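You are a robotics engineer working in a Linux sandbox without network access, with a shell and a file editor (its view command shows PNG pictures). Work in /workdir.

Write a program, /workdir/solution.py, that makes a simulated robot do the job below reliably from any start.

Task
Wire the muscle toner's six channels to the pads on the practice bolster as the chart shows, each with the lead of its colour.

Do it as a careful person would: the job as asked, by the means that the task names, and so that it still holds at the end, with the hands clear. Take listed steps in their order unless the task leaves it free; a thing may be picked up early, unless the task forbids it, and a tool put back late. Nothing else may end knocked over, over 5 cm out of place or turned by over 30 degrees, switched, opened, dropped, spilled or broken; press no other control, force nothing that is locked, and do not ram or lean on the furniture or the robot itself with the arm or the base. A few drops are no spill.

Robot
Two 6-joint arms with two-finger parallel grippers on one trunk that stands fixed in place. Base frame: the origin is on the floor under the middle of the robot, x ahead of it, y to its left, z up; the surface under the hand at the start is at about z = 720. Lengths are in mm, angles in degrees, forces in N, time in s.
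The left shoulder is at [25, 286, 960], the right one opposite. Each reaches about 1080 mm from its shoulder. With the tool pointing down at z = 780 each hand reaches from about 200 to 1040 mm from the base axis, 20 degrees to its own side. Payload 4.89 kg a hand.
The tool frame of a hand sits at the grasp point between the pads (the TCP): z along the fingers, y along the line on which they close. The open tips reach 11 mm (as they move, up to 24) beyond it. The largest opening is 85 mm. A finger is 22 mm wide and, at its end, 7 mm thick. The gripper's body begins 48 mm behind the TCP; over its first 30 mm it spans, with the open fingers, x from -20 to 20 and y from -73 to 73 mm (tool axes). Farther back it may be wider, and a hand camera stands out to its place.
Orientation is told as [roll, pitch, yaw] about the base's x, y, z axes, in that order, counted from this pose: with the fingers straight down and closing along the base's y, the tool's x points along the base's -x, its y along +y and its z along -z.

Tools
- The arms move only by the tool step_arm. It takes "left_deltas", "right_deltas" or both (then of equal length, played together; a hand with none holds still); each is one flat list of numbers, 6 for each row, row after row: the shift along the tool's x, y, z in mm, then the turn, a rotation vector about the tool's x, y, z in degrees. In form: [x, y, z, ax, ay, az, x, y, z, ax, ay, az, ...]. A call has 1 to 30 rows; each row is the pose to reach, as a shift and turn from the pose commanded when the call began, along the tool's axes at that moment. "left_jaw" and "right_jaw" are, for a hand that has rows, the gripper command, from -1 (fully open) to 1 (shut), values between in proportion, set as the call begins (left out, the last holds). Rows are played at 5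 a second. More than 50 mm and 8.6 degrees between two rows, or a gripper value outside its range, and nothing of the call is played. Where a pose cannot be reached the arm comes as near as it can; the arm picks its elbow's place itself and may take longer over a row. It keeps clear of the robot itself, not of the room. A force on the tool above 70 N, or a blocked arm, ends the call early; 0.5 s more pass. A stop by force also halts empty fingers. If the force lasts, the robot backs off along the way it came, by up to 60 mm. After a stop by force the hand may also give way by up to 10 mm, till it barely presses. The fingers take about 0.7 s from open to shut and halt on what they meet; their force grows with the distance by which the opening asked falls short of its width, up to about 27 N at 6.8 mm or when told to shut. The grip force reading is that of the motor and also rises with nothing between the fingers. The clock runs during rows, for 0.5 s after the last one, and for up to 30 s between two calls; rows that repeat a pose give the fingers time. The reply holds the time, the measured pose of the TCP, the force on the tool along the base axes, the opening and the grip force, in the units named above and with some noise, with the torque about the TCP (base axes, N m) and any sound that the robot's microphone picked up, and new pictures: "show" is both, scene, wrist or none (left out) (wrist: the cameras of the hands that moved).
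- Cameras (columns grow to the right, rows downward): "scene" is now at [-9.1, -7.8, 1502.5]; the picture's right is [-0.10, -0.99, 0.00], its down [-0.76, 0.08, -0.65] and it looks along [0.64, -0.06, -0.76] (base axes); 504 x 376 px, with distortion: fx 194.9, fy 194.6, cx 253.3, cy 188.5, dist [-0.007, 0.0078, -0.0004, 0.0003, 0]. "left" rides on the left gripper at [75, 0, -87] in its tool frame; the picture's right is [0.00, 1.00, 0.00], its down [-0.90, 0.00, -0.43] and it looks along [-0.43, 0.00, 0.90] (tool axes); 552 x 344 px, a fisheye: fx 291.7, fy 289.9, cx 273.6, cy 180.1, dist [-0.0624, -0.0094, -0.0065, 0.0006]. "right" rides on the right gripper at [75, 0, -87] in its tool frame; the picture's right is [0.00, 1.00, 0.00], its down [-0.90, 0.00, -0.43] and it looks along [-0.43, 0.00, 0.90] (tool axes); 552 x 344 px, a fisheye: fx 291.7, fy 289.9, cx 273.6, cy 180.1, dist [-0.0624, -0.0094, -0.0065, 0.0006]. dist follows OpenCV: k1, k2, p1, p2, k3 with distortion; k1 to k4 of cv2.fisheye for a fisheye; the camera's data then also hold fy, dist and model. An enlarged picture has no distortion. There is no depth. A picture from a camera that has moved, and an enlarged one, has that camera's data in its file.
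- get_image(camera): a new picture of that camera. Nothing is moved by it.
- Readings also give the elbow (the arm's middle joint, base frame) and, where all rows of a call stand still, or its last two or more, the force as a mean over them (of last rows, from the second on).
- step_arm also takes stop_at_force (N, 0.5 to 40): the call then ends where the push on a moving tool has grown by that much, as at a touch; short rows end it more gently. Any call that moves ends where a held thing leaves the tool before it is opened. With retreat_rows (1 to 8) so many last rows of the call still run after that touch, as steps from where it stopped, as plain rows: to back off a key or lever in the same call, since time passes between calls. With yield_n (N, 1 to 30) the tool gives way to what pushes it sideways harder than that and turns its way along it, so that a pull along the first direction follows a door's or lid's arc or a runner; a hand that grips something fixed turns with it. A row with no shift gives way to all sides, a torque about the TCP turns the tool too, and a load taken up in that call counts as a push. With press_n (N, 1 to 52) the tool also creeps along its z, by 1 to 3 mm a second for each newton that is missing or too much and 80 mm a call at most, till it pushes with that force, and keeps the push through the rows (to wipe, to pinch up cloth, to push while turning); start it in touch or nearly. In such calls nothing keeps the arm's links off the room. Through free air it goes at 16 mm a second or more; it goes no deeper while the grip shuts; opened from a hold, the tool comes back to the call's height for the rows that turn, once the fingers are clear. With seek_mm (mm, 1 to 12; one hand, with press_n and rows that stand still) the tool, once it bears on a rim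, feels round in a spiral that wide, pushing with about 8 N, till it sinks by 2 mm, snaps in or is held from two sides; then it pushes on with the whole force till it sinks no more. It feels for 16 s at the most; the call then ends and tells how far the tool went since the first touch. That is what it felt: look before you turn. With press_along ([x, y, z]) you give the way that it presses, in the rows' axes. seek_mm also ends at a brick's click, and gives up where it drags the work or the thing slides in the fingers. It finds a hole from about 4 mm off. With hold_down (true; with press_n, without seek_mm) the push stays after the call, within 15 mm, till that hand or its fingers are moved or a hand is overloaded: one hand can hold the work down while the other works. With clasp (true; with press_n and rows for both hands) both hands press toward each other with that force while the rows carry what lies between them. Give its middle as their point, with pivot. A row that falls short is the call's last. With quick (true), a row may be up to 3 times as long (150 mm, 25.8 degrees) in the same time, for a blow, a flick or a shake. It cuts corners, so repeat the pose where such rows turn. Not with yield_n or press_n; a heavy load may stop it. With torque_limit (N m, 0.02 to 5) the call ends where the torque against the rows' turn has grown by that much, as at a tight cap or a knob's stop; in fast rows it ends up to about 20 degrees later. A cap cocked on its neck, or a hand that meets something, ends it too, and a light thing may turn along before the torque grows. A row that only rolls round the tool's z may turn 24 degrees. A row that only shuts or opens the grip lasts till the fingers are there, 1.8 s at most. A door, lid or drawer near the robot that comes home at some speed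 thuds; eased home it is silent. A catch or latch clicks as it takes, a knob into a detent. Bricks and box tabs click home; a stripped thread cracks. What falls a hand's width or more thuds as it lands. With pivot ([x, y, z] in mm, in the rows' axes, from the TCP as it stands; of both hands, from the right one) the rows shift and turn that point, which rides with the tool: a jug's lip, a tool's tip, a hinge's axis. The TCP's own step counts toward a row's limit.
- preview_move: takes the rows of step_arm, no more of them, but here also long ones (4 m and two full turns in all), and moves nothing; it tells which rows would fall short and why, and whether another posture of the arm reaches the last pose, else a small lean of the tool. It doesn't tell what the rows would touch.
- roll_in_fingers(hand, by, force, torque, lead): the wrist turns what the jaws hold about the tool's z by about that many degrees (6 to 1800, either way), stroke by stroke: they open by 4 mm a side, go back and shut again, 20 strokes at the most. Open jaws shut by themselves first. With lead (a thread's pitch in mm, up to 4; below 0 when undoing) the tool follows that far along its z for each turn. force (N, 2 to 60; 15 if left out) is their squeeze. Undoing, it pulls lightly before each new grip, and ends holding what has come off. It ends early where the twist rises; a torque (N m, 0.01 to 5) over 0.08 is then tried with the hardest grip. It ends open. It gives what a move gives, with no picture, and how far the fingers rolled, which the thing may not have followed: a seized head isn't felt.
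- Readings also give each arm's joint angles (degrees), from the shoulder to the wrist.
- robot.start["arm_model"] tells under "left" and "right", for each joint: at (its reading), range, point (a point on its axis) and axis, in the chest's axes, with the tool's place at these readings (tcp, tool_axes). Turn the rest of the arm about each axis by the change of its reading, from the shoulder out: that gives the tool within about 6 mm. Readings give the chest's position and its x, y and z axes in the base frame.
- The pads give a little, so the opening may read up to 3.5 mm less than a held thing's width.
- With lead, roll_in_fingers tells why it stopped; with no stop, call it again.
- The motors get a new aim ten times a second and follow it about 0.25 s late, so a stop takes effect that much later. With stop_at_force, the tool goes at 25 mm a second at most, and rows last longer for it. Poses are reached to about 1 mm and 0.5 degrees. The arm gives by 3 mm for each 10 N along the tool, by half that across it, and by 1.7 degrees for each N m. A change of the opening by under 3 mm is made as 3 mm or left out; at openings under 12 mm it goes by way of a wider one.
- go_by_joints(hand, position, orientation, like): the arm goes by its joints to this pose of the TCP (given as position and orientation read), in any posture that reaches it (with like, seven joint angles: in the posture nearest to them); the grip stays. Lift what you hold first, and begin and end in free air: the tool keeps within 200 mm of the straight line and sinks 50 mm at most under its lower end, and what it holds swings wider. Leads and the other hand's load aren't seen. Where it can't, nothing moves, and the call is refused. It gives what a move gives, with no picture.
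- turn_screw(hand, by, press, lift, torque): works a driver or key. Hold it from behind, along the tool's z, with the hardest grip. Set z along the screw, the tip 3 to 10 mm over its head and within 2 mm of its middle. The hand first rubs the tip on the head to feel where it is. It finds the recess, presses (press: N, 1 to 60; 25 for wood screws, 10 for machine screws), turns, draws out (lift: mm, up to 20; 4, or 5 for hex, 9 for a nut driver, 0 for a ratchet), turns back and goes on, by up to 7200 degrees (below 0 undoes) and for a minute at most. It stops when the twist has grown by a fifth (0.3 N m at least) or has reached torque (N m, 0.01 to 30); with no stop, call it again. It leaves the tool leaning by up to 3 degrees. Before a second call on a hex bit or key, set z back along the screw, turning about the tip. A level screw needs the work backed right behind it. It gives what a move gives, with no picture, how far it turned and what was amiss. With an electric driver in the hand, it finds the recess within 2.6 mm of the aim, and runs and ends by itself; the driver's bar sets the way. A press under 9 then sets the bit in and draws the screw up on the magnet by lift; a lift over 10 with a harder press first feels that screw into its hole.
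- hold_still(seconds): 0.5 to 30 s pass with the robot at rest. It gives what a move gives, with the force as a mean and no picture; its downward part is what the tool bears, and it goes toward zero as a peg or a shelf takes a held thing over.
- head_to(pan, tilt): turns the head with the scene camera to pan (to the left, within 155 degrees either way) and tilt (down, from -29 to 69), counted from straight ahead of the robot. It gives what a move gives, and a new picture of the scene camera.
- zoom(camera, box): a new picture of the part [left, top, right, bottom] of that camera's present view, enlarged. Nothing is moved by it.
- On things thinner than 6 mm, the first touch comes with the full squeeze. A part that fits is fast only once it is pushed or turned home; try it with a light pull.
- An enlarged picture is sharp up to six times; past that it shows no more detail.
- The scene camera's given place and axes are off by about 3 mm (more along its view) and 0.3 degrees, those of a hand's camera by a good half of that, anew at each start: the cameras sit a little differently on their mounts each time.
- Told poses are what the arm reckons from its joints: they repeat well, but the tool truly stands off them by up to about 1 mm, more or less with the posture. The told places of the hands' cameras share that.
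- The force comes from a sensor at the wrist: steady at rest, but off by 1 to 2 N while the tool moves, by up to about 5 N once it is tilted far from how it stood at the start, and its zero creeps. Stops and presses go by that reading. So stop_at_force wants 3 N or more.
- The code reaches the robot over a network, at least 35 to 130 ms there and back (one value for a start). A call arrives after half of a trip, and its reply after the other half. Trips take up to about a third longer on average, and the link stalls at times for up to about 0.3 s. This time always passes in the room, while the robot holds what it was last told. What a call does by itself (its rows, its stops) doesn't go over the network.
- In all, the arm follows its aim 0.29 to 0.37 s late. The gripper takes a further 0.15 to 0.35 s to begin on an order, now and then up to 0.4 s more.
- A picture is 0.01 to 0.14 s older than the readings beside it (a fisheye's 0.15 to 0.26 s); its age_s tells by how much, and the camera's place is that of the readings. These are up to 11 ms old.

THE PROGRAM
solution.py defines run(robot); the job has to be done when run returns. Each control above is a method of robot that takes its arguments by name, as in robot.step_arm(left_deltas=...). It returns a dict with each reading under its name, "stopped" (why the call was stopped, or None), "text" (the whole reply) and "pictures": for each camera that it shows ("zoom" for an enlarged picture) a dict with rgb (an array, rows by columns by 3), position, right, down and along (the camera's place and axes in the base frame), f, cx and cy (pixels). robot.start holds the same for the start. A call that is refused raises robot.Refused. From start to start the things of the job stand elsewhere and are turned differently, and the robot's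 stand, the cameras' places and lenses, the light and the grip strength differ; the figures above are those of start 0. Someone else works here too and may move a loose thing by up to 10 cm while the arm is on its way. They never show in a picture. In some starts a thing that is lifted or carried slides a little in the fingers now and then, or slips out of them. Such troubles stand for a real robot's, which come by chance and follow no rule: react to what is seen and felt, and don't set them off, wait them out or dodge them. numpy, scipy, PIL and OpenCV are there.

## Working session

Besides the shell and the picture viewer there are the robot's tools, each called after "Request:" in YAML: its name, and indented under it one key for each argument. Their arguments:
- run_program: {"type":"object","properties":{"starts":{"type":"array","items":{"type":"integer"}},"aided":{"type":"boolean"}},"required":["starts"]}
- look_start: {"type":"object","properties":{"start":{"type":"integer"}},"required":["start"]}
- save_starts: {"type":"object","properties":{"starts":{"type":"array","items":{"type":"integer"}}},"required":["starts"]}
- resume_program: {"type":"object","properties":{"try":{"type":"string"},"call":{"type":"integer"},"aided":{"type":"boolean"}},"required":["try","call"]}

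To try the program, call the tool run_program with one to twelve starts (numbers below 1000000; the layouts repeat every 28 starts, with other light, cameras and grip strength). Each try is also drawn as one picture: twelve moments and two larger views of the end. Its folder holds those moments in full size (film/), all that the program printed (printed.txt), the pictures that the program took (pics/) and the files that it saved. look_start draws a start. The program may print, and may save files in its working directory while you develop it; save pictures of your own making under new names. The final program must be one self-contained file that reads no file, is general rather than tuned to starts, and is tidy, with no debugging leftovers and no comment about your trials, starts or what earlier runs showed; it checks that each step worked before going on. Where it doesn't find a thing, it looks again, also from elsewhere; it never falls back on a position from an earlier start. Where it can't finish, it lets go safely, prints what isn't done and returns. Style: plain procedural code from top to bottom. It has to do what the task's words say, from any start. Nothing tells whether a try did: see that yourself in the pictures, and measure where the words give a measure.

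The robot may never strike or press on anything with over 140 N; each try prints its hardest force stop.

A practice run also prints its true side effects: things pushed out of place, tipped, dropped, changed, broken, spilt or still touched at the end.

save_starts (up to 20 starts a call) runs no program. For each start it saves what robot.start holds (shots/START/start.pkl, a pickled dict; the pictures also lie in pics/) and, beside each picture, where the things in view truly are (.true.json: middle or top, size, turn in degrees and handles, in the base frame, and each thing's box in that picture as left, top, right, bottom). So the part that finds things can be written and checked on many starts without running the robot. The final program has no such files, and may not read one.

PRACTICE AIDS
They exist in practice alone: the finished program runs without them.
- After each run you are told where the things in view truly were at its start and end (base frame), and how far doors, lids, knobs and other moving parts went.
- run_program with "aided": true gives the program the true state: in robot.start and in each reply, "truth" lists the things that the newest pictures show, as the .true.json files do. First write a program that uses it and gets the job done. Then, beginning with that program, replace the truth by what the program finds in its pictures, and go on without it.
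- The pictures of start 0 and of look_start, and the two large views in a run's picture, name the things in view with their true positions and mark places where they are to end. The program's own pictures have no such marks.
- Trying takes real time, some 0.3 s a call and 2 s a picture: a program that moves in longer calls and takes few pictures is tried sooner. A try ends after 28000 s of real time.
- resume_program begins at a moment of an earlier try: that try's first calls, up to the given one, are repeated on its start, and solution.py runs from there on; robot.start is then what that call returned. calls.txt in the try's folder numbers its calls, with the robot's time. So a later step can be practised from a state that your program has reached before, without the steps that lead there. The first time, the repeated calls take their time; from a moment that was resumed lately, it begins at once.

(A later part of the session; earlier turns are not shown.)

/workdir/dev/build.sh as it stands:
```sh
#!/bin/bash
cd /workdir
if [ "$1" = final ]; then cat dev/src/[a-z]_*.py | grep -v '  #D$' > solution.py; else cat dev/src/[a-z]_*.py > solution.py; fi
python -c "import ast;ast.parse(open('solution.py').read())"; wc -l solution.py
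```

```bash
cd /workdir; dev/build.sh final; python -m pyflakes solution.py 2>&1 | head; grep -n -E "#D|note\(|shot\(|urgency|pickle|imwrite|open\(" solution.py | head; sed -n 1,420p solution.py
```

```text
1484 solution.py
python3.13: No module named pyflakes
"""Wire the muscle toner's six channels to the bolster's pads as the chart shows.

Lengths are in mm, angles in degrees, forces in N. A heading is an angle about the vertical from the base's x.
"""
from types import SimpleNamespace

import cv2
import numpy as np
from scipy.optimize import linear_sum_assignment
from scipy.spatial.transform import Rotation

TABLE = 720.0
UP = np.array([0.0, 0.0, 1.0])
DOWN = np.diag([-1.0, 1.0, -1.0])
HANDS = ("left", "right")
JOINTS = [0, 1, 3, 4, 5, 6]

# A plug lies along its heading: cone, barrel, pin. Its place is the middle of the barrel.
RADIUS, BARREL, TIP = 6.0, 14.0, 26.0
LEAD_LENGTH = 660.0

LEADS = {"red": (185, 61, 47), "blue": (68, 108, 170), "yellow": (215, 177, 52),
         "green": (88, 155, 84), "purple": (140, 94, 162), "orange": (215, 120, 45)}
GLARING_YELLOW = (238, 226, 122)
WOOD = (195, 152, 110)
# What else is seen: wood, grey and skin tones anywhere, the mat away from bare wood, the panel on the toner.
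BACKGROUNDS = [WOOD, (115, 82, 50), (200, 198, 192), (205, 150, 115)]
MAT_TONES = [(175, 200, 165), (95, 112, 80)]
PANEL = (50, 72, 85)

WORK_MIDDLE = np.array([780.0, 50.0, TABLE])
PARKING = {"left": ([430.0, 440.0, 980.0], -45), "right": ([400.0, -560.0, 980.0], -160)}
# The left hand leaves the right arm room to work as long as its y is above this.
CLEAR_OF_RIGHT_ARM = -240.0
# The table's front and right edges in the mat's frame, and how far back a hand keeps clear of the counter behind it.
TABLE_FRONT, TABLE_RIGHT, TABLE_BACK = -25.0, 595.0, 700.0

HOLDING_FORCE, PUSHING_FORCE, PINNING_FORCE = 50.0, 45.0, 12.0
# A pull that tells of a caught cord.
SNAG = 6.0
ATTEMPTS = 12

# The nearly shut fingers end this far beyond the TCP.
FINGERTIP = 24.0
FINGERS_IN_VIEW = np.array([(222, 200), (328, 200), (338, 258), (390, 264), (525, 344), (25, 344), (160, 264), (212, 258)])
# Balls (x, y, z, radius in the tool's frame) that wrap a hand.
HAND_SHAPE = np.array([(0, side * y, z, r) for side in (-1, 1) for y, z, r in ((10, 12, 11), (18, -15, 16), (42, -55, 22))]
                      + [(0, 0, -90, 45), (0, 0, -150, 45), (0, 0, -230, 60), (75, 0, -95, 32)], float)

job = SimpleNamespace()


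class Trouble(Exception):
    """A step has not worked."""


def unit(heading):
    angle = np.radians(heading)
    return np.stack([np.cos(angle), np.sin(angle), np.zeros_like(angle)], -1)


def heading_of(vector):
    return np.degrees(np.arctan2(vector[1], vector[0]))


def wrap(angle):
    return (angle + 180.0) % 360.0 - 180.0


def length(vector):
    return np.linalg.norm(vector, axis=-1)


# ---------------------------------------------------------------- pictures

def camera_axes(pic):
    return np.array([pic["right"], pic["down"], pic["along"]], float)


def project(pic, points):
    """Pixels at which points of the base frame appear."""
    seen = ((points - np.asarray(pic["position"])) @ camera_axes(pic).T).astype(np.float32)
    if pic.get("model") == "fisheye":
        k = np.float32(pic["dist"])
        off = np.maximum(np.hypot(seen[..., 0], seen[..., 1]), 1e-6)
        t = np.arctan2(off, seen[..., 2])
        q = t * t
        flat = seen[..., :2] * (t * (1 + q * (k[0] + q * (k[1] + q * (k[2] + q * k[3])))) / off)[..., None]
    else:
        flat = seen[..., :2] / np.maximum(seen[..., 2:], 1.0)
    return flat * np.float32([pic["f"], pic.get("fy", pic["f"])]) + np.float32([pic["cx"], pic["cy"]])


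def on_plane(pic, pixels, point, normal):
    """Where the rays through pixels of an enlarged picture meet a plane."""
    flat = (np.asarray(pixels, float) - [pic["cx"], pic["cy"]]) / pic["f"]
    rays = flat @ camera_axes(pic)[:2] + pic["along"]
    return pic["position"] + rays * ((point - np.asarray(pic["position"])) @ normal / (rays @ normal))[..., None]


def sample(pic, image, points, outside=0.0):
    """Values of an image of the picture's size at a table (rows by columns) of points."""
    return cv2.remap(image, project(pic, points), None, cv2.INTER_LINEAR, borderValue=outside)


def grid(middle, across, down, width, height, step):
    """A table of points on a plane, to be sampled as an undistorted view of it."""
    a = np.arange(-width / 2, width / 2 + step / 2, step)
    b = np.arange(-height / 2, height / 2 + step / 2, step)
    return middle + a[None, :, None] * np.asarray(across) + b[:, None, None] * np.asarray(down)


def pixels_per_mm(pic):
    """The picture's scale where its middle shows the table."""
    return pic["f"] * -pic["along"][2] / (pic["position"][2] - TABLE)


def brightness(pic):
    return np.log(pic["rgb"].astype(np.float32).mean(2) + 10)


def chroma(rgb):
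    logs = np.log(np.asarray(rgb, np.float32) + 8)
    return logs - logs.mean(-1, keepdims=True)


def paleness(pic):
    return -1.5 * length(chroma(cv2.GaussianBlur(pic["rgb"], (0, 0), 0.7)))


def greenness(pic):
    tint = chroma(cv2.GaussianBlur(pic["rgb"], (0, 0), 0.7))
    return 2 * (tint[..., 1] - tint[..., 0])


def outline(pic, points):
    """The pixels within the outline of some points."""
    inside = np.zeros(pic["rgb"].shape[:2], np.uint8)
    points = points[(points - pic["position"]) @ pic["along"] > 20]
    if len(points):
        cv2.fillConvexPoly(inside, cv2.convexHull(project(pic, points).astype(np.int32)), 1)
    return inside > 0


def core_of(mask):
    """A colour's mask without the thin fringes in which other colours blend into it."""
    return cv2.morphologyEx(mask, cv2.MORPH_OPEN, cv2.getStructuringElement(cv2.MORPH_CROSS, (3, 3)))


def distance_from(mask, step):
    return step * np.minimum(cv2.distanceTransform(np.uint8(~mask), cv2.DIST_L2, 5), 1000)


def loop_of(cord, width, step):
    """A cord's mask with its loops filled in, up to a width."""
    return distance_from(distance_from(cord, step) > width / 2, step) > width / 2 - step


def colour_masks(pic):
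    """For each lead's colour, the pixels that have it; the table's wood gives the white balance."""
    rgb = cv2.GaussianBlur(pic["rgb"], (0, 0), 0.7)
    tint, light = chroma(rgb), rgb.max(2)
    wood = (length(tint - chroma(WOOD)) < 0.14) & (light > 130)
    glare = light > 220
    if wood.mean() > 0.05:
        tint -= np.median(tint[wood], 0) - chroma(WOOD)
        glare = light > min(1.08 * np.median(light[wood]), 245)
    bare = cv2.blur(wood.astype(np.float32), (int(30 * pixels_per_mm(pic)) + 1,) * 2) > 0.45
    panel = outline(pic, to_base(job.toner.pose, grid(np.array([0, 0, 36]), (0, 1, 0), UP, 300, 90, 15)))
    misfits = {name: length(tint - chroma(colour)) * 0.7 for name, colour in LEADS.items()}
    misfits["yellow"] = np.minimum(misfits["yellow"], length(tint - chroma(GLARING_YELLOW)) + (light < 215))
    least = np.min(list(misfits.values()), 0)
    for colours, unlikely in ((BACKGROUNDS, False), (MAT_TONES, bare), ([PANEL], ~panel)):
        for colour in colours:
            least = np.minimum(least, length(tint - chroma(colour)) + unlikely)
    span = 2 * int(3.5 * pixels_per_mm(pic)) + 3
    masks = {}
    for name, colour in LEADS.items():
        own = (misfits[name] <= least) & (light > 0.3 * max(colour))
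        between = cv2.morphologyEx(own.astype(np.uint8), cv2.MORPH_CLOSE, np.ones((span, span))) > 0
        masks[name] = (own | (between & glare)).astype(np.float32)
    return masks


# ---------------------------------------------------------------- finding the toner and the bolster
# A device's frame has its origin on the table under the middle of its row of holes. Its coordinates are
# (inward, along the row from the first hole to the last, up); a pose is (x, y, heading of inward).

def edge(start, end, dark_side, count):
    """Points on a straight edge of a device, each with the direction toward its darker side."""
    return [np.r_[point, dark_side] for point in np.linspace(start, end, count)]


def ring(middle, radius, outward):
    """Points on a circle of a device's front; outward is 1 where the outside is darker, else -1."""
    spokes = [np.array([0, np.cos(t), np.sin(t)]) for t in np.radians(np.arange(0, 360, 45))]
    return [np.r_[middle + radius * spoke, outward * spoke] for spoke in spokes]


def toner_model():
    holes = np.array([[0, 43 * (i - 2.5), 36] for i in range(6)])
    edges = [e for hole in holes for e in ring(hole, 12, 1)]
    edges += edge((0, -125, 68), (0, 125, 68), (0, 0, -1), 12)
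    edges += edge((82, -52, 92), (82, 52, 92), (1, 0, 0), 6) + edge((132, -52, 92), (132, 52, 92), (-1, 0, 0), 6)
    edges += edge((148, -125, 92), (148, 125, 92), (1, 0, 0), 6)
    for side in (-1, 1):
        edges += edge((0, 135 * side, 24), (0, 135 * side, 60), (0, -side, 0), 4)
        edges += edge((90, 61.5 * side, 92), (124, 61.5 * side, 92), (0, -side, 0), 4)
        edges += edge((15, 138 * side, 92), (130, 138 * side, 92), (0, side, 0), 4)
    return SimpleNamespace(name="toner", holes=holes, edges=np.array(edges), look=brightness, pose=None)


def bolster_model():
    holes = np.array([[0, 46 * (i - 2.5), 55.5] for i in range(6)])
    edges = edge((-20, -130, 0), (-20, 130, 0), (0.5, 0, 0.9), 12)
    for _, u, _ in holes:
        edges += edge((0, u - 11, 41), (0, u + 11, 41), (-0.5, 0, -0.9), 3)
        edges += edge((56, u - 10, 68), (56, u + 10, 68), (1, 0, 0), 2)
        for side in (-1, 1):
            edges += edge((0, u + 18 * side, 46), (0, u + 18 * side, 62), (0, side, 0), 2)
            edges += edge((12, u + 18 * side, 68), (42, u + 18 * side, 68), (0, side, 0), 2)
    for side in (-1, 1):
        edges += edge((-18, 143 * side, 12), (-6, 143 * side, 36), (0, -side, 0), 4)
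    return SimpleNamespace(name="bolster", holes=holes, edges=np.array(edges), look=brightness, pose=None)


def on_chart(across, height):
    """A point of the chart's board, which leans back by 30 degrees."""
    return np.array([0.5 * height, across, 0.866 * height])


def chart_model():
    rows = 215.0 - 36 * np.arange(6)
    edges = edge(on_chart(-190, 0), on_chart(190, 0), on_chart(0, -1), 10)
    for row in rows:
        for side in (-1, 1):
            edges += edge(on_chart(-70, row + 3.5 * side), on_chart(70, row + 3.5 * side), on_chart(0, -side), 3)
            edges += edge(on_chart(-112, row + 8 * side), on_chart(112, row + 8 * side), on_chart(0, -side), 2)
            edges += edge(on_chart(127 * side, row - 3), on_chart(127 * side, row + 3), on_chart(-side, 0), 2)
    return SimpleNamespace(name="chart", rows=rows, edges=np.array(edges), look=paleness, pose=None)


def mat_model():
    """The mat marks the table: the origin is the middle of its front edge."""
    edges = edge((0, -300, 0), (0, 300, 0), (-1, 0, 0), 16) + edge((390, 200, 0), (390, 300, 0), (1, 0, 0), 3)
    edges += edge((10, 310, 0), (380, 310, 0), (0, 1, 0), 12) + edge((10, -310, 0), (120, -310, 0), (0, -1, 0), 5)
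    return SimpleNamespace(name="mat", edges=np.array(edges), pose=None)


def to_base(pose, points):
    """Base coordinates of a device's points, for one pose or a column of them."""
    pose, points = np.asarray(pose, float), np.asarray(points, float)
    origin = pose * [1, 1, 0] + TABLE * UP
    return (origin + points[..., :1] * unit(pose[..., 2]) + points[..., 1:2] * unit(pose[..., 2] - 90)
            + points[..., 2:] * UP)


def edge_scores(pic, image, device, poses, gap):
    """How much of the device's light and dark edges the picture shows, for each of the poses."""
    pixel = length(to_base(poses.mean(0), np.zeros(3)) - pic["position"]) / pic["f"]
    known = np.isfinite(image).astype(np.float32)
    blur = max(0.6, 0.6 * gap / pixel)
    smooth = cv2.GaussianBlur(np.nan_to_num(image), (0, 0), blur) / (cv2.GaussianBlur(known, (0, 0), blur) + 1e-6)
    smooth[known == 0] = np.nan
    points, across = device.edges[:, :3], device.edges[:, 3:] * gap
    scores = []
    for some in np.array_split(poses[:, None], len(poses) // 2000 + 1):
        light, dark = (sample(pic, smooth, to_base(some, points + side * across), np.nan) for side in (-1, 1))
        contrast = np.tanh(2 * (light - dark))
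        scores.append(np.nansum(contrast, 1) / (np.isfinite(contrast).sum(1) + 0.2 * len(points)))
    return np.concatenate(scores)


def poses_around(pose, spans, steps):
    ticks = [np.arange(-(span // step), span // step + 1) * step for span, step in zip(spans, steps)]
    return np.stack(np.meshgrid(*ticks), -1).reshape(-1, 3) + pose


def fit_device(pic, image, device, guess, spans, step):
    """The best pose of a device within spans (x, y, heading) of a guess, and its score."""
    poses = poses_around(guess, spans, (step, step, 0.6 * step))
    order = np.argsort(-edge_scores(pic, image, device, poses, 0.8 * step))
    seeds = []
    for pose in poses[order[:300]]:
        if len(seeds) < 6 and all(length(pose - seed) > 3 * step for seed in seeds):
            seeds.append(pose)
    fits = []
    for pose in seeds:
        for fine in (step / 2, step / 4, step / 8, step / 16):
            poses = poses_around(pose, (3 * fine, 3 * fine, 1.5 * fine), (fine, fine, fine / 2))
            poses = np.clip(poses, np.subtract(guess, spans), np.add(guess, spans))
            scores = edge_scores(pic, image, device, poses, max(1.5, 1.2 * fine))
            pose = poses[scores.argmax()]
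        fits.append((scores.max(), pose))
    score, pose = max(fits, key=lambda fit: fit[0])
    return pose, score


# ---------------------------------------------------------------- finding plugs

def plug_pattern(heading, view, step):
    """A plug's outline as seen along view, drawn on the level plane of its axis: + inside, - round it."""
    half = int(40 / step)
    around = np.radians(np.arange(0, 360, 20))[:, None]
    circle = np.cos(around) * unit(heading + 90) + np.sin(around) * UP

    def draw(*parts):
        mask = np.zeros((2 * half + 1, 2 * half + 1), np.uint8)
        for part in parts:
            points = np.vstack([at * unit(heading) + radius * circle for at, radius in part])
            flat = (points[:, :2] - points[:, 2:] * view[:2] / view[2]) / step + half
            cv2.fillConvexPoly(mask, cv2.convexHull(np.round(flat * 16).astype(np.int32)), 1, shift=4)
        return mask.astype(np.float32)

    r = RADIUS - step / 2
    body = draw([(BARREL - step / 2, r), (-BARREL, r)], [(-BARREL, r - 1.5), (-TIP, r - 3.3)])
    rim = draw([(BARREL + 4, r + 3), (-TIP, r + 3)]) * (1 - np.maximum(body, draw([(0, 3), (-TIP - 6, 3)])))
    ahead = draw([(BARREL + 2, r), (TIP, r)]) * (1 - draw([(0, r), (BARREL + 2, r)]))
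    return body / body.sum() - rim / rim.sum() - 0.4 * ahead / ahead.sum()


def find_plugs(pic, mask, middle, size, step, height=TABLE + RADIUS):
    """Plugs of the mask's colour that lie within a square of the table, best first."""
    points = grid(np.r_[middle[:2], height], (1, 0, 0), (0, 1, 0), size + 80, size + 80, step)
    top = sample(pic, mask, points)
    half = int(40 / step)
    thick = cv2.blur(top, (int(9 / step), int(9 / step)))[half:-half, half:-half] > 0.55
    found = []
    for x, y, w, h, _ in cv2.connectedComponentsWithStats(cv2.dilate(thick.astype(np.uint8), None, iterations=2))[2][1:]:
        crop = top[y:y + h + 2 * half, x:x + w + 2 * half]
        view = points[y + half + h // 2, x + half + w // 2] - pic["position"]
        headings = np.arange(-180.0, 180.0, 4.0)
        scores = np.array([cv2.matchTemplate(crop, plug_pattern(a, view, step), cv2.TM_CCORR) for a in headings])
        best = scores.max(0)
        for row, column in np.argwhere((best == cv2.dilate(best, np.ones((7, 7)))) & (best > 0.4)):
            found.append(SimpleNamespace(place=points[y + half + row, x + half + column].copy(),
                                         heading=headings[scores[:, row, column].argmax()], score=best[row, column]))
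    plugs = []
    for plug in sorted(found, key=lambda plug: -plug.score):
        if all(abs((plug.place - other.place) @ unit(other.heading)) > 30
               or abs((plug.place - other.place) @ unit(other.heading + 90)) > 9 for other in plugs):
            plugs.append(plug)
    return plugs


def find_cord(pic, masks, colour, middle, size):
    """Straight stretches of a lead's cord within a square of the table that have room for a finger on either side."""
    points = grid(np.r_[middle[:2], TABLE + RADIUS], (1, 0, 0), (0, 1, 0), size, size, 1.5)
    own, every = (sample(pic, mask, points) for mask in (masks[colour], sum(masks.values())))
    window, headings, scores = grid(np.zeros(3), (1, 0, 0), (0, 1, 0), 48, 48, 1.5), np.arange(0.0, 180.0, 10.0), []
    for heading in headings:
        near, aside = abs(window @ unit(heading)) < 16, abs(window @ unit(heading + 90))
        line, prints = np.float32(near & (aside < 1.6)), np.float32(near & (aside > 6) & (aside < 14))
        scores.append(cv2.filter2D(own, -1, line / line.sum()) - 4 * cv2.filter2D(every, -1, prints / prints.sum()))
    best, fitting = np.max(scores, 0), headings[np.argmax(scores, 0)]
    return [SimpleNamespace(colour=colour, place=points[row, column].copy(), heading=fitting[row, column])
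            for row, column in np.argwhere((best == cv2.dilate(best, np.ones((15, 15)))) & (best > 0.5))]


# ---------------------------------------------------------------- reading the chart

def letter_shape(pic, pose, middle, down):
    """The dark letter round a point of a device, cut out and scaled to a square; None if there is none."""
    patch = sample(pic, brightness(pic), to_base(pose, grid(middle, (0, 1, 0), down, 42, 46, 0.5)))
    low, high = np.percentile(patch, [5, 75])
    ink = np.clip((high - patch) / max(high - low, 0.1), 0, 1)
    stats, centres = cv2.connectedComponentsWithStats((ink > 0.45).astype(np.uint8))[2:]
    near = [i for i in range(1, len(stats)) if stats[i, 4] > 150 and length(centres[i] - (42, 46)) < 20]
    if not near:
        return None
    x, y, w, h, _ = stats[max(near, key=lambda i: stats[i, 4])]
    shape = cv2.GaussianBlur(cv2.resize(ink[y:y + h, x:x + w], (24, 24)), (0, 0), 1.2).ravel()
    return (shape - shape.mean()) / length(shape - shape.mean())


def read_chart(chart_pic, chart, pad_pic, bolster):
    """For each colour the number of its socket and of its pad (from 0), or None if the reading is unsure."""
    masks = colour_masks(chart_pic)
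    bars = to_base(chart.pose, np.array([np.linspace(on_chart(-120, row), on_chart(120, row), 40) for row in chart.rows]))
    tints = np.array([sample(chart_pic, masks[colour], bars).mean(1) for colour in LEADS])
    wanted = [letter_shape(chart_pic, chart.pose, on_chart(152, row + 3.5), on_chart(0, -1)) for row in chart.rows]
    printed = [letter_shape(pad_pic, bolster.pose, hole + (27, 0, 13), (-1, 0, 0)) for hole in bolster.holes]
    if any(shape is None for shape in wanted + printed):
        return None
    likeness = np.array(wanted) @ np.array(printed).T
    sockets = linear_sum_assignment(-tints)[1]
    pads = linear_sum_assignment(-likeness)[1]
    if tints[range(6), sockets].min() < 0.3 or likeness[range(6), pads].min() < 0.6:
        return None
    return {colour: (socket, pads[socket]) for colour, socket in zip(LEADS, sockets)}


# ---------------------------------------------------------------- moving the arms
# A stance is a position of the TCP with the tool's axes (the columns of a matrix), both in the base frame.

def call(tool, **arguments):
    reply = getattr(job.robot, tool)(**arguments)
    if "left_position" in reply:
        job.now = reply
    job.snapped = job.snapped or "snap" in "".join(line for line in reply["text"].splitlines() if line.startswith("heard"))
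    return reply


def stance_of(hand):
    turn = Rotation.from_euler("xyz", job.now[hand + "_orientation"], degrees=True)
    return np.array(job.now[hand + "_position"], float), turn.as_matrix() @ DOWN


def force_on(hand):
    return np.array(job.now[hand + "_wrist_force"], float)


def opening(hand):
    return job.now[hand + "_gripper_width"]


def tool_axes(heading, lean=(0, 0, 0)):
    """Axes of a hand that stands upright across a plug of this heading and is then leant by a rotation vector."""
    turn = Rotation.from_rotvec(lean, degrees=True) * Rotation.from_euler("z", heading, degrees=True)
    return turn.as_matrix() @ DOWN
```

```bash
cd /workdir; sed -n 420,800p solution.py
```

```text
    return turn.as_matrix() @ DOWN


def lean_and_heading(axes):
    side = np.cross(-UP, axes[:, 2])
    lean = side / max(length(side), 1e-9) * np.degrees(np.arctan2(length(side), -axes[2, 2]))
    upright = Rotation.from_rotvec(-lean, degrees=True).as_matrix() @ axes
    return np.r_[lean, heading_of(-upright[:, 0])]


def arm_model(hand):
    start = job.robot.start
    model, chest, turn = start["arm_model"][hand], np.array(start["chest position"]), np.array(start["chest axes"])
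    at, limits, point, axis = (np.array(model[key], float)[JOINTS] for key in ("at", "range", "point", "axis"))
    return SimpleNamespace(at=at, limits=limits, point=point @ turn + chest, axis=axis @ turn / length(axis)[:, None],
                           tcp=np.array(model["tcp"]) @ turn + chest, axes=(np.array(model["tool_axes"]) @ turn).T)


def arm_pose(arm, angles):
    """The places and the axes of an arm's joints at these angles, and the stance of its hand."""
    turns = Rotation.from_rotvec(arm.axis * (angles - arm.at)[:, None], degrees=True).as_matrix()
    turn, offset, points, hinges = np.eye(3), np.zeros(3), [], []
    for point, axis, own in zip(arm.point, arm.axis, turns):
        points.append(turn @ point + offset)
        hinges.append(turn @ axis)
        offset, turn = offset + turn @ (point - own @ point), turn @ own
    return np.array(points), np.array(hinges), turn @ arm.tcp + offset, turn @ arm.axes


def solve_arm(hand, position, axes):
    """Joint angles for a stance, or None where it is out of reach."""
    arm = job.arms[hand]
    angles = arm.at.copy()
    for _ in range(40):
        points, hinges, tcp, tool = arm_pose(arm, angles)
        error = np.r_[position - tcp, 200 * np.cross(tool[:, 2], axes[:, 2])]
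        if length(error) < 0.5:
            angles[5] = wrap(angles[5] + Rotation.from_matrix(axes @ tool.T).as_rotvec(degrees=True) @ hinges[5])
            return angles
        slope = np.hstack([np.cross(hinges, tcp - points), 200 * hinges])[:5]
        change = np.degrees(np.linalg.solve(slope @ slope.T + 100 * np.eye(5), slope @ error))
        angles[:5] = np.clip(angles[:5] + change * min(1, 20 / abs(change).max()), *arm.limits[:5].T)
    return None


def wrist_place(hand, position, axes):
    return arm_pose(job.arms[hand], solve_arm(hand, position, axes))[0][3]


def reaches(hand, position, axes, bend=22):
    """Whether the arm gets to a stance with its elbow still bent."""
    angles = solve_arm(hand, position, axes)
    return angles is not None and angles[2] > bend


def wrist_turn(hand, position, axes):
    """The axes nearest to these that the last joint's stops allow, and the turn of the hand's heading to them."""
    angles = solve_arm(hand, position, axes)
    if angles is None:
        raise Trouble(f"the {hand} hand cannot reach a place")
    arm, now = job.arms[hand], job.now[hand + "_joint angles"][6]
    wanted = angles[5] + np.array([-360, 0, 360])
    allowed = np.clip(wanted, *(arm.limits[5] + [3, -3]))
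    best = np.argmin(abs(allowed - now) + abs(allowed - wanted) * (6 if job.held[hand] else 20))
    sense = np.sign(arm.axis[5, 2])
    roll = Rotation.from_euler("z", sense * (wanted - allowed)[best], degrees=True).as_matrix()
    return axes @ roll, sense * (allowed[best] - now)


def course(hand, position, axes):
    """Start and end (position, lean, heading) of a straight move, turning the way that the last joint allows."""
    here, now = stance_of(hand)
    axes, turn = wrist_turn(hand, position, axes)
    start, end = np.r_[here, lean_and_heading(now)], np.r_[position, lean_and_heading(axes)]
    end[6] = start[6] + turn + wrap(end[6] - start[6] - turn)
    return start, end


def jaw_order(width):
    return 1 - 2 * width / 85


def move(goals, step=45.0, rest=1, jaws=None, gently=False, **options):
    """Take hands (a dict of stances) straight to their goals together; False if something stopped them."""
    courses = {hand: course(hand, *goal) for hand, goal in goals.items()}
    count = max(max(length((b - a)[:3]) / step, length((b - a)[3:]) / 8, 1) for a, b in courses.values())
    shares = np.linspace(0, 1, int(np.ceil(count * (1.6 if gently else 1))) + 1)[1:]
    if gently:
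        shares = (1 - np.cos(np.pi * shares)) / 2
    orders = {hand + "_jaw": jaw_order(width) for hand, width in (jaws or {}).items()}
    for part in np.array_split(shares, (len(shares) - 1) // 27 + 1):
        for hand, (start, end) in courses.items():
            here, now = stance_of(hand)
            ways = start + (end - start) * np.r_[part, [1.0] * rest * int(part[-1] == 1)][:, None]
            turns = Rotation.from_matrix([now.T @ tool_axes(way[6], way[3:6]) for way in ways]).as_rotvec(degrees=True)
            orders[hand + "_deltas"] = np.hstack([(ways[:, :3] - here) @ now, turns]).ravel().tolist()
        call("step_arm", **orders, **options)
        if job.now["stopped"]:
            break
    return not job.now["stopped"]


def travel(goals, **options):
    """Move through free air, and make sure that the hands got there."""
    free = move(goals, **options)
    if not free or any(length(stance_of(hand)[0] - goal[0]) > 15 for hand, goal in goals.items()):
        raise Trouble("a hand was held up on its way")


def shift(hand, by, rows=1, rest=1, **options):
    """Shift the pose that a hand was last told, and with it any push that it exerts; False if a force stopped it."""
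    row = np.r_[np.asarray(by, float) @ stance_of(hand)[1], 0, 0, 0]
    shares = np.r_[np.arange(1, rows + 1) / rows, [1.0] * rest]
    call("step_arm", **{hand + "_deltas": (shares[:, None] * row).ravel().tolist()}, **options)
    return not job.now["stopped"]


def set_jaws(hand, width):
    shift(hand, np.zeros(3), rest=3, **{hand + "_jaw": jaw_order(width)})


def picture(camera):
    return call("get_image", camera=camera)["pictures"][camera]


def enlarged(camera, view, points):
    """An enlarged picture of the part of a camera's present view that holds these points."""
    pixels = project(view, np.asarray(points, float))
    size = np.array(view["rgb"].shape[1::-1], float)
    shape = size / size[0] if camera == "scene" else np.ones(2)
    half = np.minimum((np.ptp(pixels, axis=0) / shape).max() * shape, size) / 2
    middle = np.clip((pixels.min(0) + pixels.max(0)) / 2, half, size - half)
    return call("zoom", camera=camera, box=np.r_[middle - half, middle + half].tolist())["pictures"]["zoom"]


def box_round(middle, half):
    return middle + half * np.array([[1, 0, 0], [-1, 0, 0], [0, 1, 0], [0, -1, 0]])


# ---------------------------------------------------------------- looking round

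def park(*hands):
    """Take empty hands up and out of the head camera's view of the table."""
    for hand in hands:
        position, axes = stance_of(hand)
        if position[2] < TABLE + 130:
            shift(hand, -100 * axes[:, 2], rows=3, rest=0)
    goals = {hand: (np.array(PARKING[hand][0]), tool_axes(PARKING[hand][1])) for hand in hands}
    goals = {hand: goal for hand, goal in goals.items() if length(goal[0] - stance_of(hand)[0]) > 10}
    if goals:
        travel(goals, rest=0)


def locate(device, view, whole):
    """Find a device anywhere in the picture of the whole table, then closely; returns the close picture."""
    rough, _ = fit_device(whole, device.look(whole), device, np.r_[WORK_MIDDLE[:2], 0], (420, 550, 90), 11)
    middle = to_base(rough, device.edges[:, :3].mean(0))
    close = enlarged("scene", view, box_round(middle, 230 if device is job.chart else 190))
    device.pose, score = fit_device(close, device.look(close), device, rough, (70, 70, 12), 5)
    if score < 0.25:
        raise Trouble(f"the {device.name} is not in sight")
    return close


def survey():
    """Find the toner, the bolster, the chart and the mat, and read which lead goes where."""
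    for pan, tilt in ((0, 50), (15, 42), (-15, 42)):
        view = call("head_to", pan=pan, tilt=tilt)["pictures"]["scene"]
        whole = enlarged("scene", view, np.vstack([box_round(WORK_MIDDLE + z * UP, 520) for z in (0, 100)]))
        try:
            locate(job.toner, view, whole)
            pads = locate(job.bolster, view, whole)
            job.wiring = job.wiring or read_chart(locate(job.chart, view, whole), job.chart, pads, job.bolster)
        except Trouble:
            continue
        guess = np.r_[to_base(job.bolster.pose, (-160, -135, 0))[:2], job.bolster.pose[2]]
        job.mat.pose, score = fit_device(whole, greenness(whole), job.mat, guess, (150, 150, 20), 8)
        if job.wiring and score > 0.12:
            return
    raise Trouble("the toner, the bolster, the chart and the mat could not all be made out")


def to_device(device, points):
    away = points - to_base(device.pose, np.zeros(3))
    return np.stack([away @ unit(device.pose[2]), away @ unit(device.pose[2] - 90), away[..., 2]], -1)


def from_box(points, low, high):
    return length(np.maximum(np.maximum(low - points, points - high), 0))


def room_to_chart(points):
    board = to_device(job.chart, points) @ np.array([[0.866, 0, -0.5], on_chart(1, 0), on_chart(0, 1)]).T
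    return from_box(board, (-3, -210, 0), (3, 210, 300))


def room_round(points):
    """Distance from each point to the nearest of the toner, the bolster and the chart's board."""
    toner, bolster = to_device(job.toner, points), to_device(job.bolster, points)
    return np.min([from_box(toner, (0, -139, 0), (149, 139, 92)), room_to_chart(points),
                   from_box(bolster, (-16, -157, 0), (72, 157, 42)), from_box(bolster, (0, -133, 0), (56, 133, 69))], 0)


def room_to_edge(points):
    """How far each point lies inside the table's edges."""
    local = to_device(job.mat, points)
    return np.min([local[..., 0] - TABLE_FRONT, TABLE_BACK - local[..., 0], TABLE_RIGHT - abs(local[..., 1])], 0)


def hole_of(device, colour):
    return device.holes[job.wiring[colour][device is job.bolster]]


def seat(device, colour, back=0.0, up=0.0):
    """The place of a lead's plug when it is home in a device, or that far before and above it."""
    return to_base(device.pose, hole_of(device, colour) + (-BARREL - back, 0, up))


def seated_in(colour):
    return [device for device in (job.toner, job.bolster) if (colour, device.name) in job.seated]


def lead_masks(pic):
    """The colour masks without what is no lead: the room, the chart's print, things behind the toner, broad patches."""
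    def patch(device, middle, down, width, height):
        return outline(pic, to_base(device.pose, grid(np.asarray(middle), (0, 1, 0), down, width, height, 20)))

    masks = colour_masks(pic)
    other = (~patch(job.mat, (330, -20, 0), (1, 0, 0), 1400, 860) | patch(job.toner, (300, -265, 50), (1, 0, 0), 800, 600)
             | patch(job.chart, on_chart(0, 125), on_chart(0, 1), 360, 220))
    broad = np.ones((int(22 * pixels_per_mm(pic)),) * 2)
    for mask in masks.values():
        mask[other | (cv2.dilate(cv2.morphologyEx(mask, cv2.MORPH_OPEN, broad), broad) > 0)] = 0
    return masks


def loose_plugs(pic, masks, colour, middle, size, step):
    """A lead's plugs that lie on the table, best first."""
    plugs = []
    for plug in find_plugs(pic, masks[colour], middle, size, step):
        sight = np.asarray(pic["position"]) - plug.place
        line = plug.place + np.arange(0, 300, 4)[:, None] * sight / sight[2]
        seated = any(length(line - seat(device, colour)).min() < 22 for device in seated_in(colour))
        if plug.score > 0.5 and not seated and room_round(line).min() > 0 and room_to_edge(plug.place) > -10:
            plug.colour = colour
            plugs.append(plug)
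    return plugs


def table_picture():
    """One large picture of the work, put together from enlarged parts of the head camera's view."""
    view = picture("scene")
    parts = [((300, 60, 0), 700), ((110, -260, 0), 250), ((110, 90, 0), 250), ((120, 440, 0), 240), ((480, 450, 0), 290)]
    tiles = [enlarged("scene", view, box_round(to_base(job.mat.pose, middle), half)) for middle, half in parts]
    pic = {key: tiles[0][key] for key in ("position", "right", "down", "along")}
    scale = 1100 / tiles[0]["f"]
    height, width = (scale * np.array(tiles[0]["rgb"].shape[:2])).astype(int)
    pic.update(f=1100.0, cx=scale * tiles[0]["cx"], cy=scale * tiles[0]["cy"], rgb=np.zeros((height, width, 3), np.uint8))
    for tile in tiles:
        ratio = pic["f"] / tile["f"]
        warp = np.array([[ratio, 0, pic["cx"] - ratio * tile["cx"]], [0, ratio, pic["cy"] - ratio * tile["cy"]]])
        part = cv2.warpAffine(tile["rgb"], warp, (width, height), borderMode=cv2.BORDER_REPLICATE)
        inside = cv2.warpAffine(np.ones(tile["rgb"].shape[:2], np.uint8), warp, (width, height), flags=cv2.INTER_NEAREST) > 0
        gain = 1.0 if tile is tiles[0] else np.median(pic["rgb"][inside][::9] / (part[inside][::9] + 0.01), 0)
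        pic["rgb"][inside] = np.clip(part[inside] * gain, 0, 255)
    return pic


def fit_again(pic, device, hidden, reach=110):
    """Find a device near its last place in a picture, of which some pixels are hidden; False if it is not there."""
    image = device.look(pic)
    image[hidden > 0] = np.nan
    pose, score = fit_device(pic, image, device, device.pose, (reach, reach, 12), 5)
    if score > 0.15:
        device.pose = pose
    return score > 0.15


def seat_shows(device, colour):
    """How much of a plug's barrel is seen at its seat."""
    barrel = grid(seat(device, colour, 2), unit(device.pose[2]), unit(device.pose[2] + 90), 20, 8, 1.0)
    return sample(job.view, job.masks[colour], barrel).mean()


def look_over_table():
    """Bring the places of the devices, the leads and the loose plugs up to date."""
    job.view = pic = table_picture()
    leads = cv2.dilate(sum(lead_masks(pic).values()), None)
    if not all([fit_again(pic, device, leads) for device in (job.toner, job.bolster, job.chart)]):
        survey()
        job.view = pic = table_picture()
    job.masks = lead_masks(pic)
    job.seated = {(colour, name) for colour, name in job.seated if seat_shows(getattr(job, name), colour) > 0.1}
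    middle = to_base(job.mat.pose, (300, 60, 0))
    job.plugs = [plug for colour in LEADS
                 for plug in loose_plugs(pic, job.masks, colour, middle, 1300, 1.2)[:2 - len(seated_in(colour))]]


def pieces(colour):
    """The pieces into which a lead's picture is cut by the cords that lie across it."""
    others = cv2.dilate(sum(core_of(mask) for name, mask in job.masks.items() if name != colour), None, iterations=2)
    _, labels = cv2.connectedComponents(cv2.dilate(job.masks[colour].astype(np.uint8), np.ones((2, 2))))
    sizes = np.bincount(labels.ravel(), (core_of(job.masks[colour]) * (others == 0)).ravel())
    return [np.float32(labels == i) for i in np.flatnonzero(sizes > 40)]


def overlaps():
    """For each loose lead, the areas that its loop shares with those of the other loose leads."""
    points = grid(to_base(job.mat.pose, (350, 300, 2)), (1, 0, 0), (0, 1, 0), 1000, 1000, 2.0)
    loops = {}
    for colour in LEADS:
        cord = sample(job.view, sum(pieces(colour), 0 * job.masks[colour]), points) > 0.3
        loops[colour] = loop_of(cord, 160, 2.0) & (not seated_in(colour))
    return {colour: {other: 4 * (loops[colour] & loops[other]).sum() for other in LEADS if other != colour} for colour in LEADS}


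def clear_spot(near, colour, tether=LEAD_LENGTH - 80):
    """A spot near a point where the left hand can take a plug that lies clear of other leads, devices and edges."""
    heading = job.mat.pose[2]
    points = grid(to_base(job.mat.pose, (130, 100, 0)), unit(heading - 90), unit(heading), 1000, 300, 2.0)
    others = sample(job.view, sum(mask for name, mask in job.masks.items() if name != colour), points)
    room = distance_from(cv2.blur(others, (3, 3)) > 0.3, 2.0)
    worth = (np.minimum(room, 55) + 2 * np.minimum(room_round(points), 85) + 2 * np.minimum(room_to_edge(points), 75)
             - length((points - near)[..., :2]) / 4
             - 2 * np.maximum(length((points - job.arms["left"].point[0])[..., :2]) - 840, 0))
    worth -= 300 * (to_device(job.bolster, points)[..., :2] * (1, -1) > (-30, -220)).all(-1)
    for device in seated_in(colour):
        worth -= 3 * np.maximum(length(points - seat(device, colour)) - tether, 0)
    return points.reshape(-1, 3)[worth.argmax()]


# ---------------------------------------------------------------- picking up and carrying plugs

def grasp_stance(plug, along=-5.0):
    """The stance in which the fingertips stand on the table on either side of a plug, leant away from a near device."""
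    tips = plug.place + along * unit(plug.heading) - RADIUS * UP
    leant = [tool_axes(plug.heading, lean * unit(plug.heading)) for lean in (0, 15, -15)]
    return max(((tips - FINGERTIP * axes[:, 2], axes) for axes in leant), key=lambda stance: min(hand_room(*stance), 0))


def outlook(thing, ahead=15.0):
    """The stance from which a hand's camera looks down on a plug or a stretch of cord."""
    position, axes = grasp_stance(thing, ahead)
    return position + 65 * UP, axes


def hand_room(position, axes):
    return (room_round(position + HAND_SHAPE[:, :3] @ axes.T) - HAND_SHAPE[:, 3]).min()


def can_take(hand, plug):
    position, axes = grasp_stance(plug)
    return (min(hand_room(position, axes), hand_room(*outlook(plug))) > 0
            and reaches(hand, position, axes, 15) and reaches(hand, position + 70 * UP, axes, 10))


def clutter(pic, masks, plug, along=-5.0):
    """The share of the table under the two fingers that is taken up by cords."""
    leads = sum(masks.values())
    middle = plug.place + along * unit(plug.heading) - 3 * UP
    prints = [grid(middle + side * 13 * unit(plug.heading + 90), unit(plug.heading), unit(plug.heading + 90), 24, 7, 1.0)
              for side in (-1, 1)]
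    return sample(pic, leads, np.vstack(prints)).mean()


def look_from_above(hand, over, axes):
    """Bring the hand down to an outlook; returns its camera's picture and the leads' masks in that."""
    if length((stance_of(hand)[0] - over)[:2]) > 80 and reaches(hand, over + 50 * UP, axes, 5):
        travel({hand: (over + 50 * UP, axes)}, rest=0, jaws={hand: 21})
    travel({hand: (over, axes)}, rest=2, jaws={hand: 21})
    pic = picture(hand)
    return pic, lead_masks(pic)


def look_closely(hand, plug):
    """Find a plug again with the hand's camera; also tells where along it to grip."""
    for _ in range(4):
        pic, masks = look_from_above(hand, *outlook(plug))
        plugs = loose_plugs(pic, masks, plug.colour, plug.place, 300, 0.7)
        if not plugs:
            break
```

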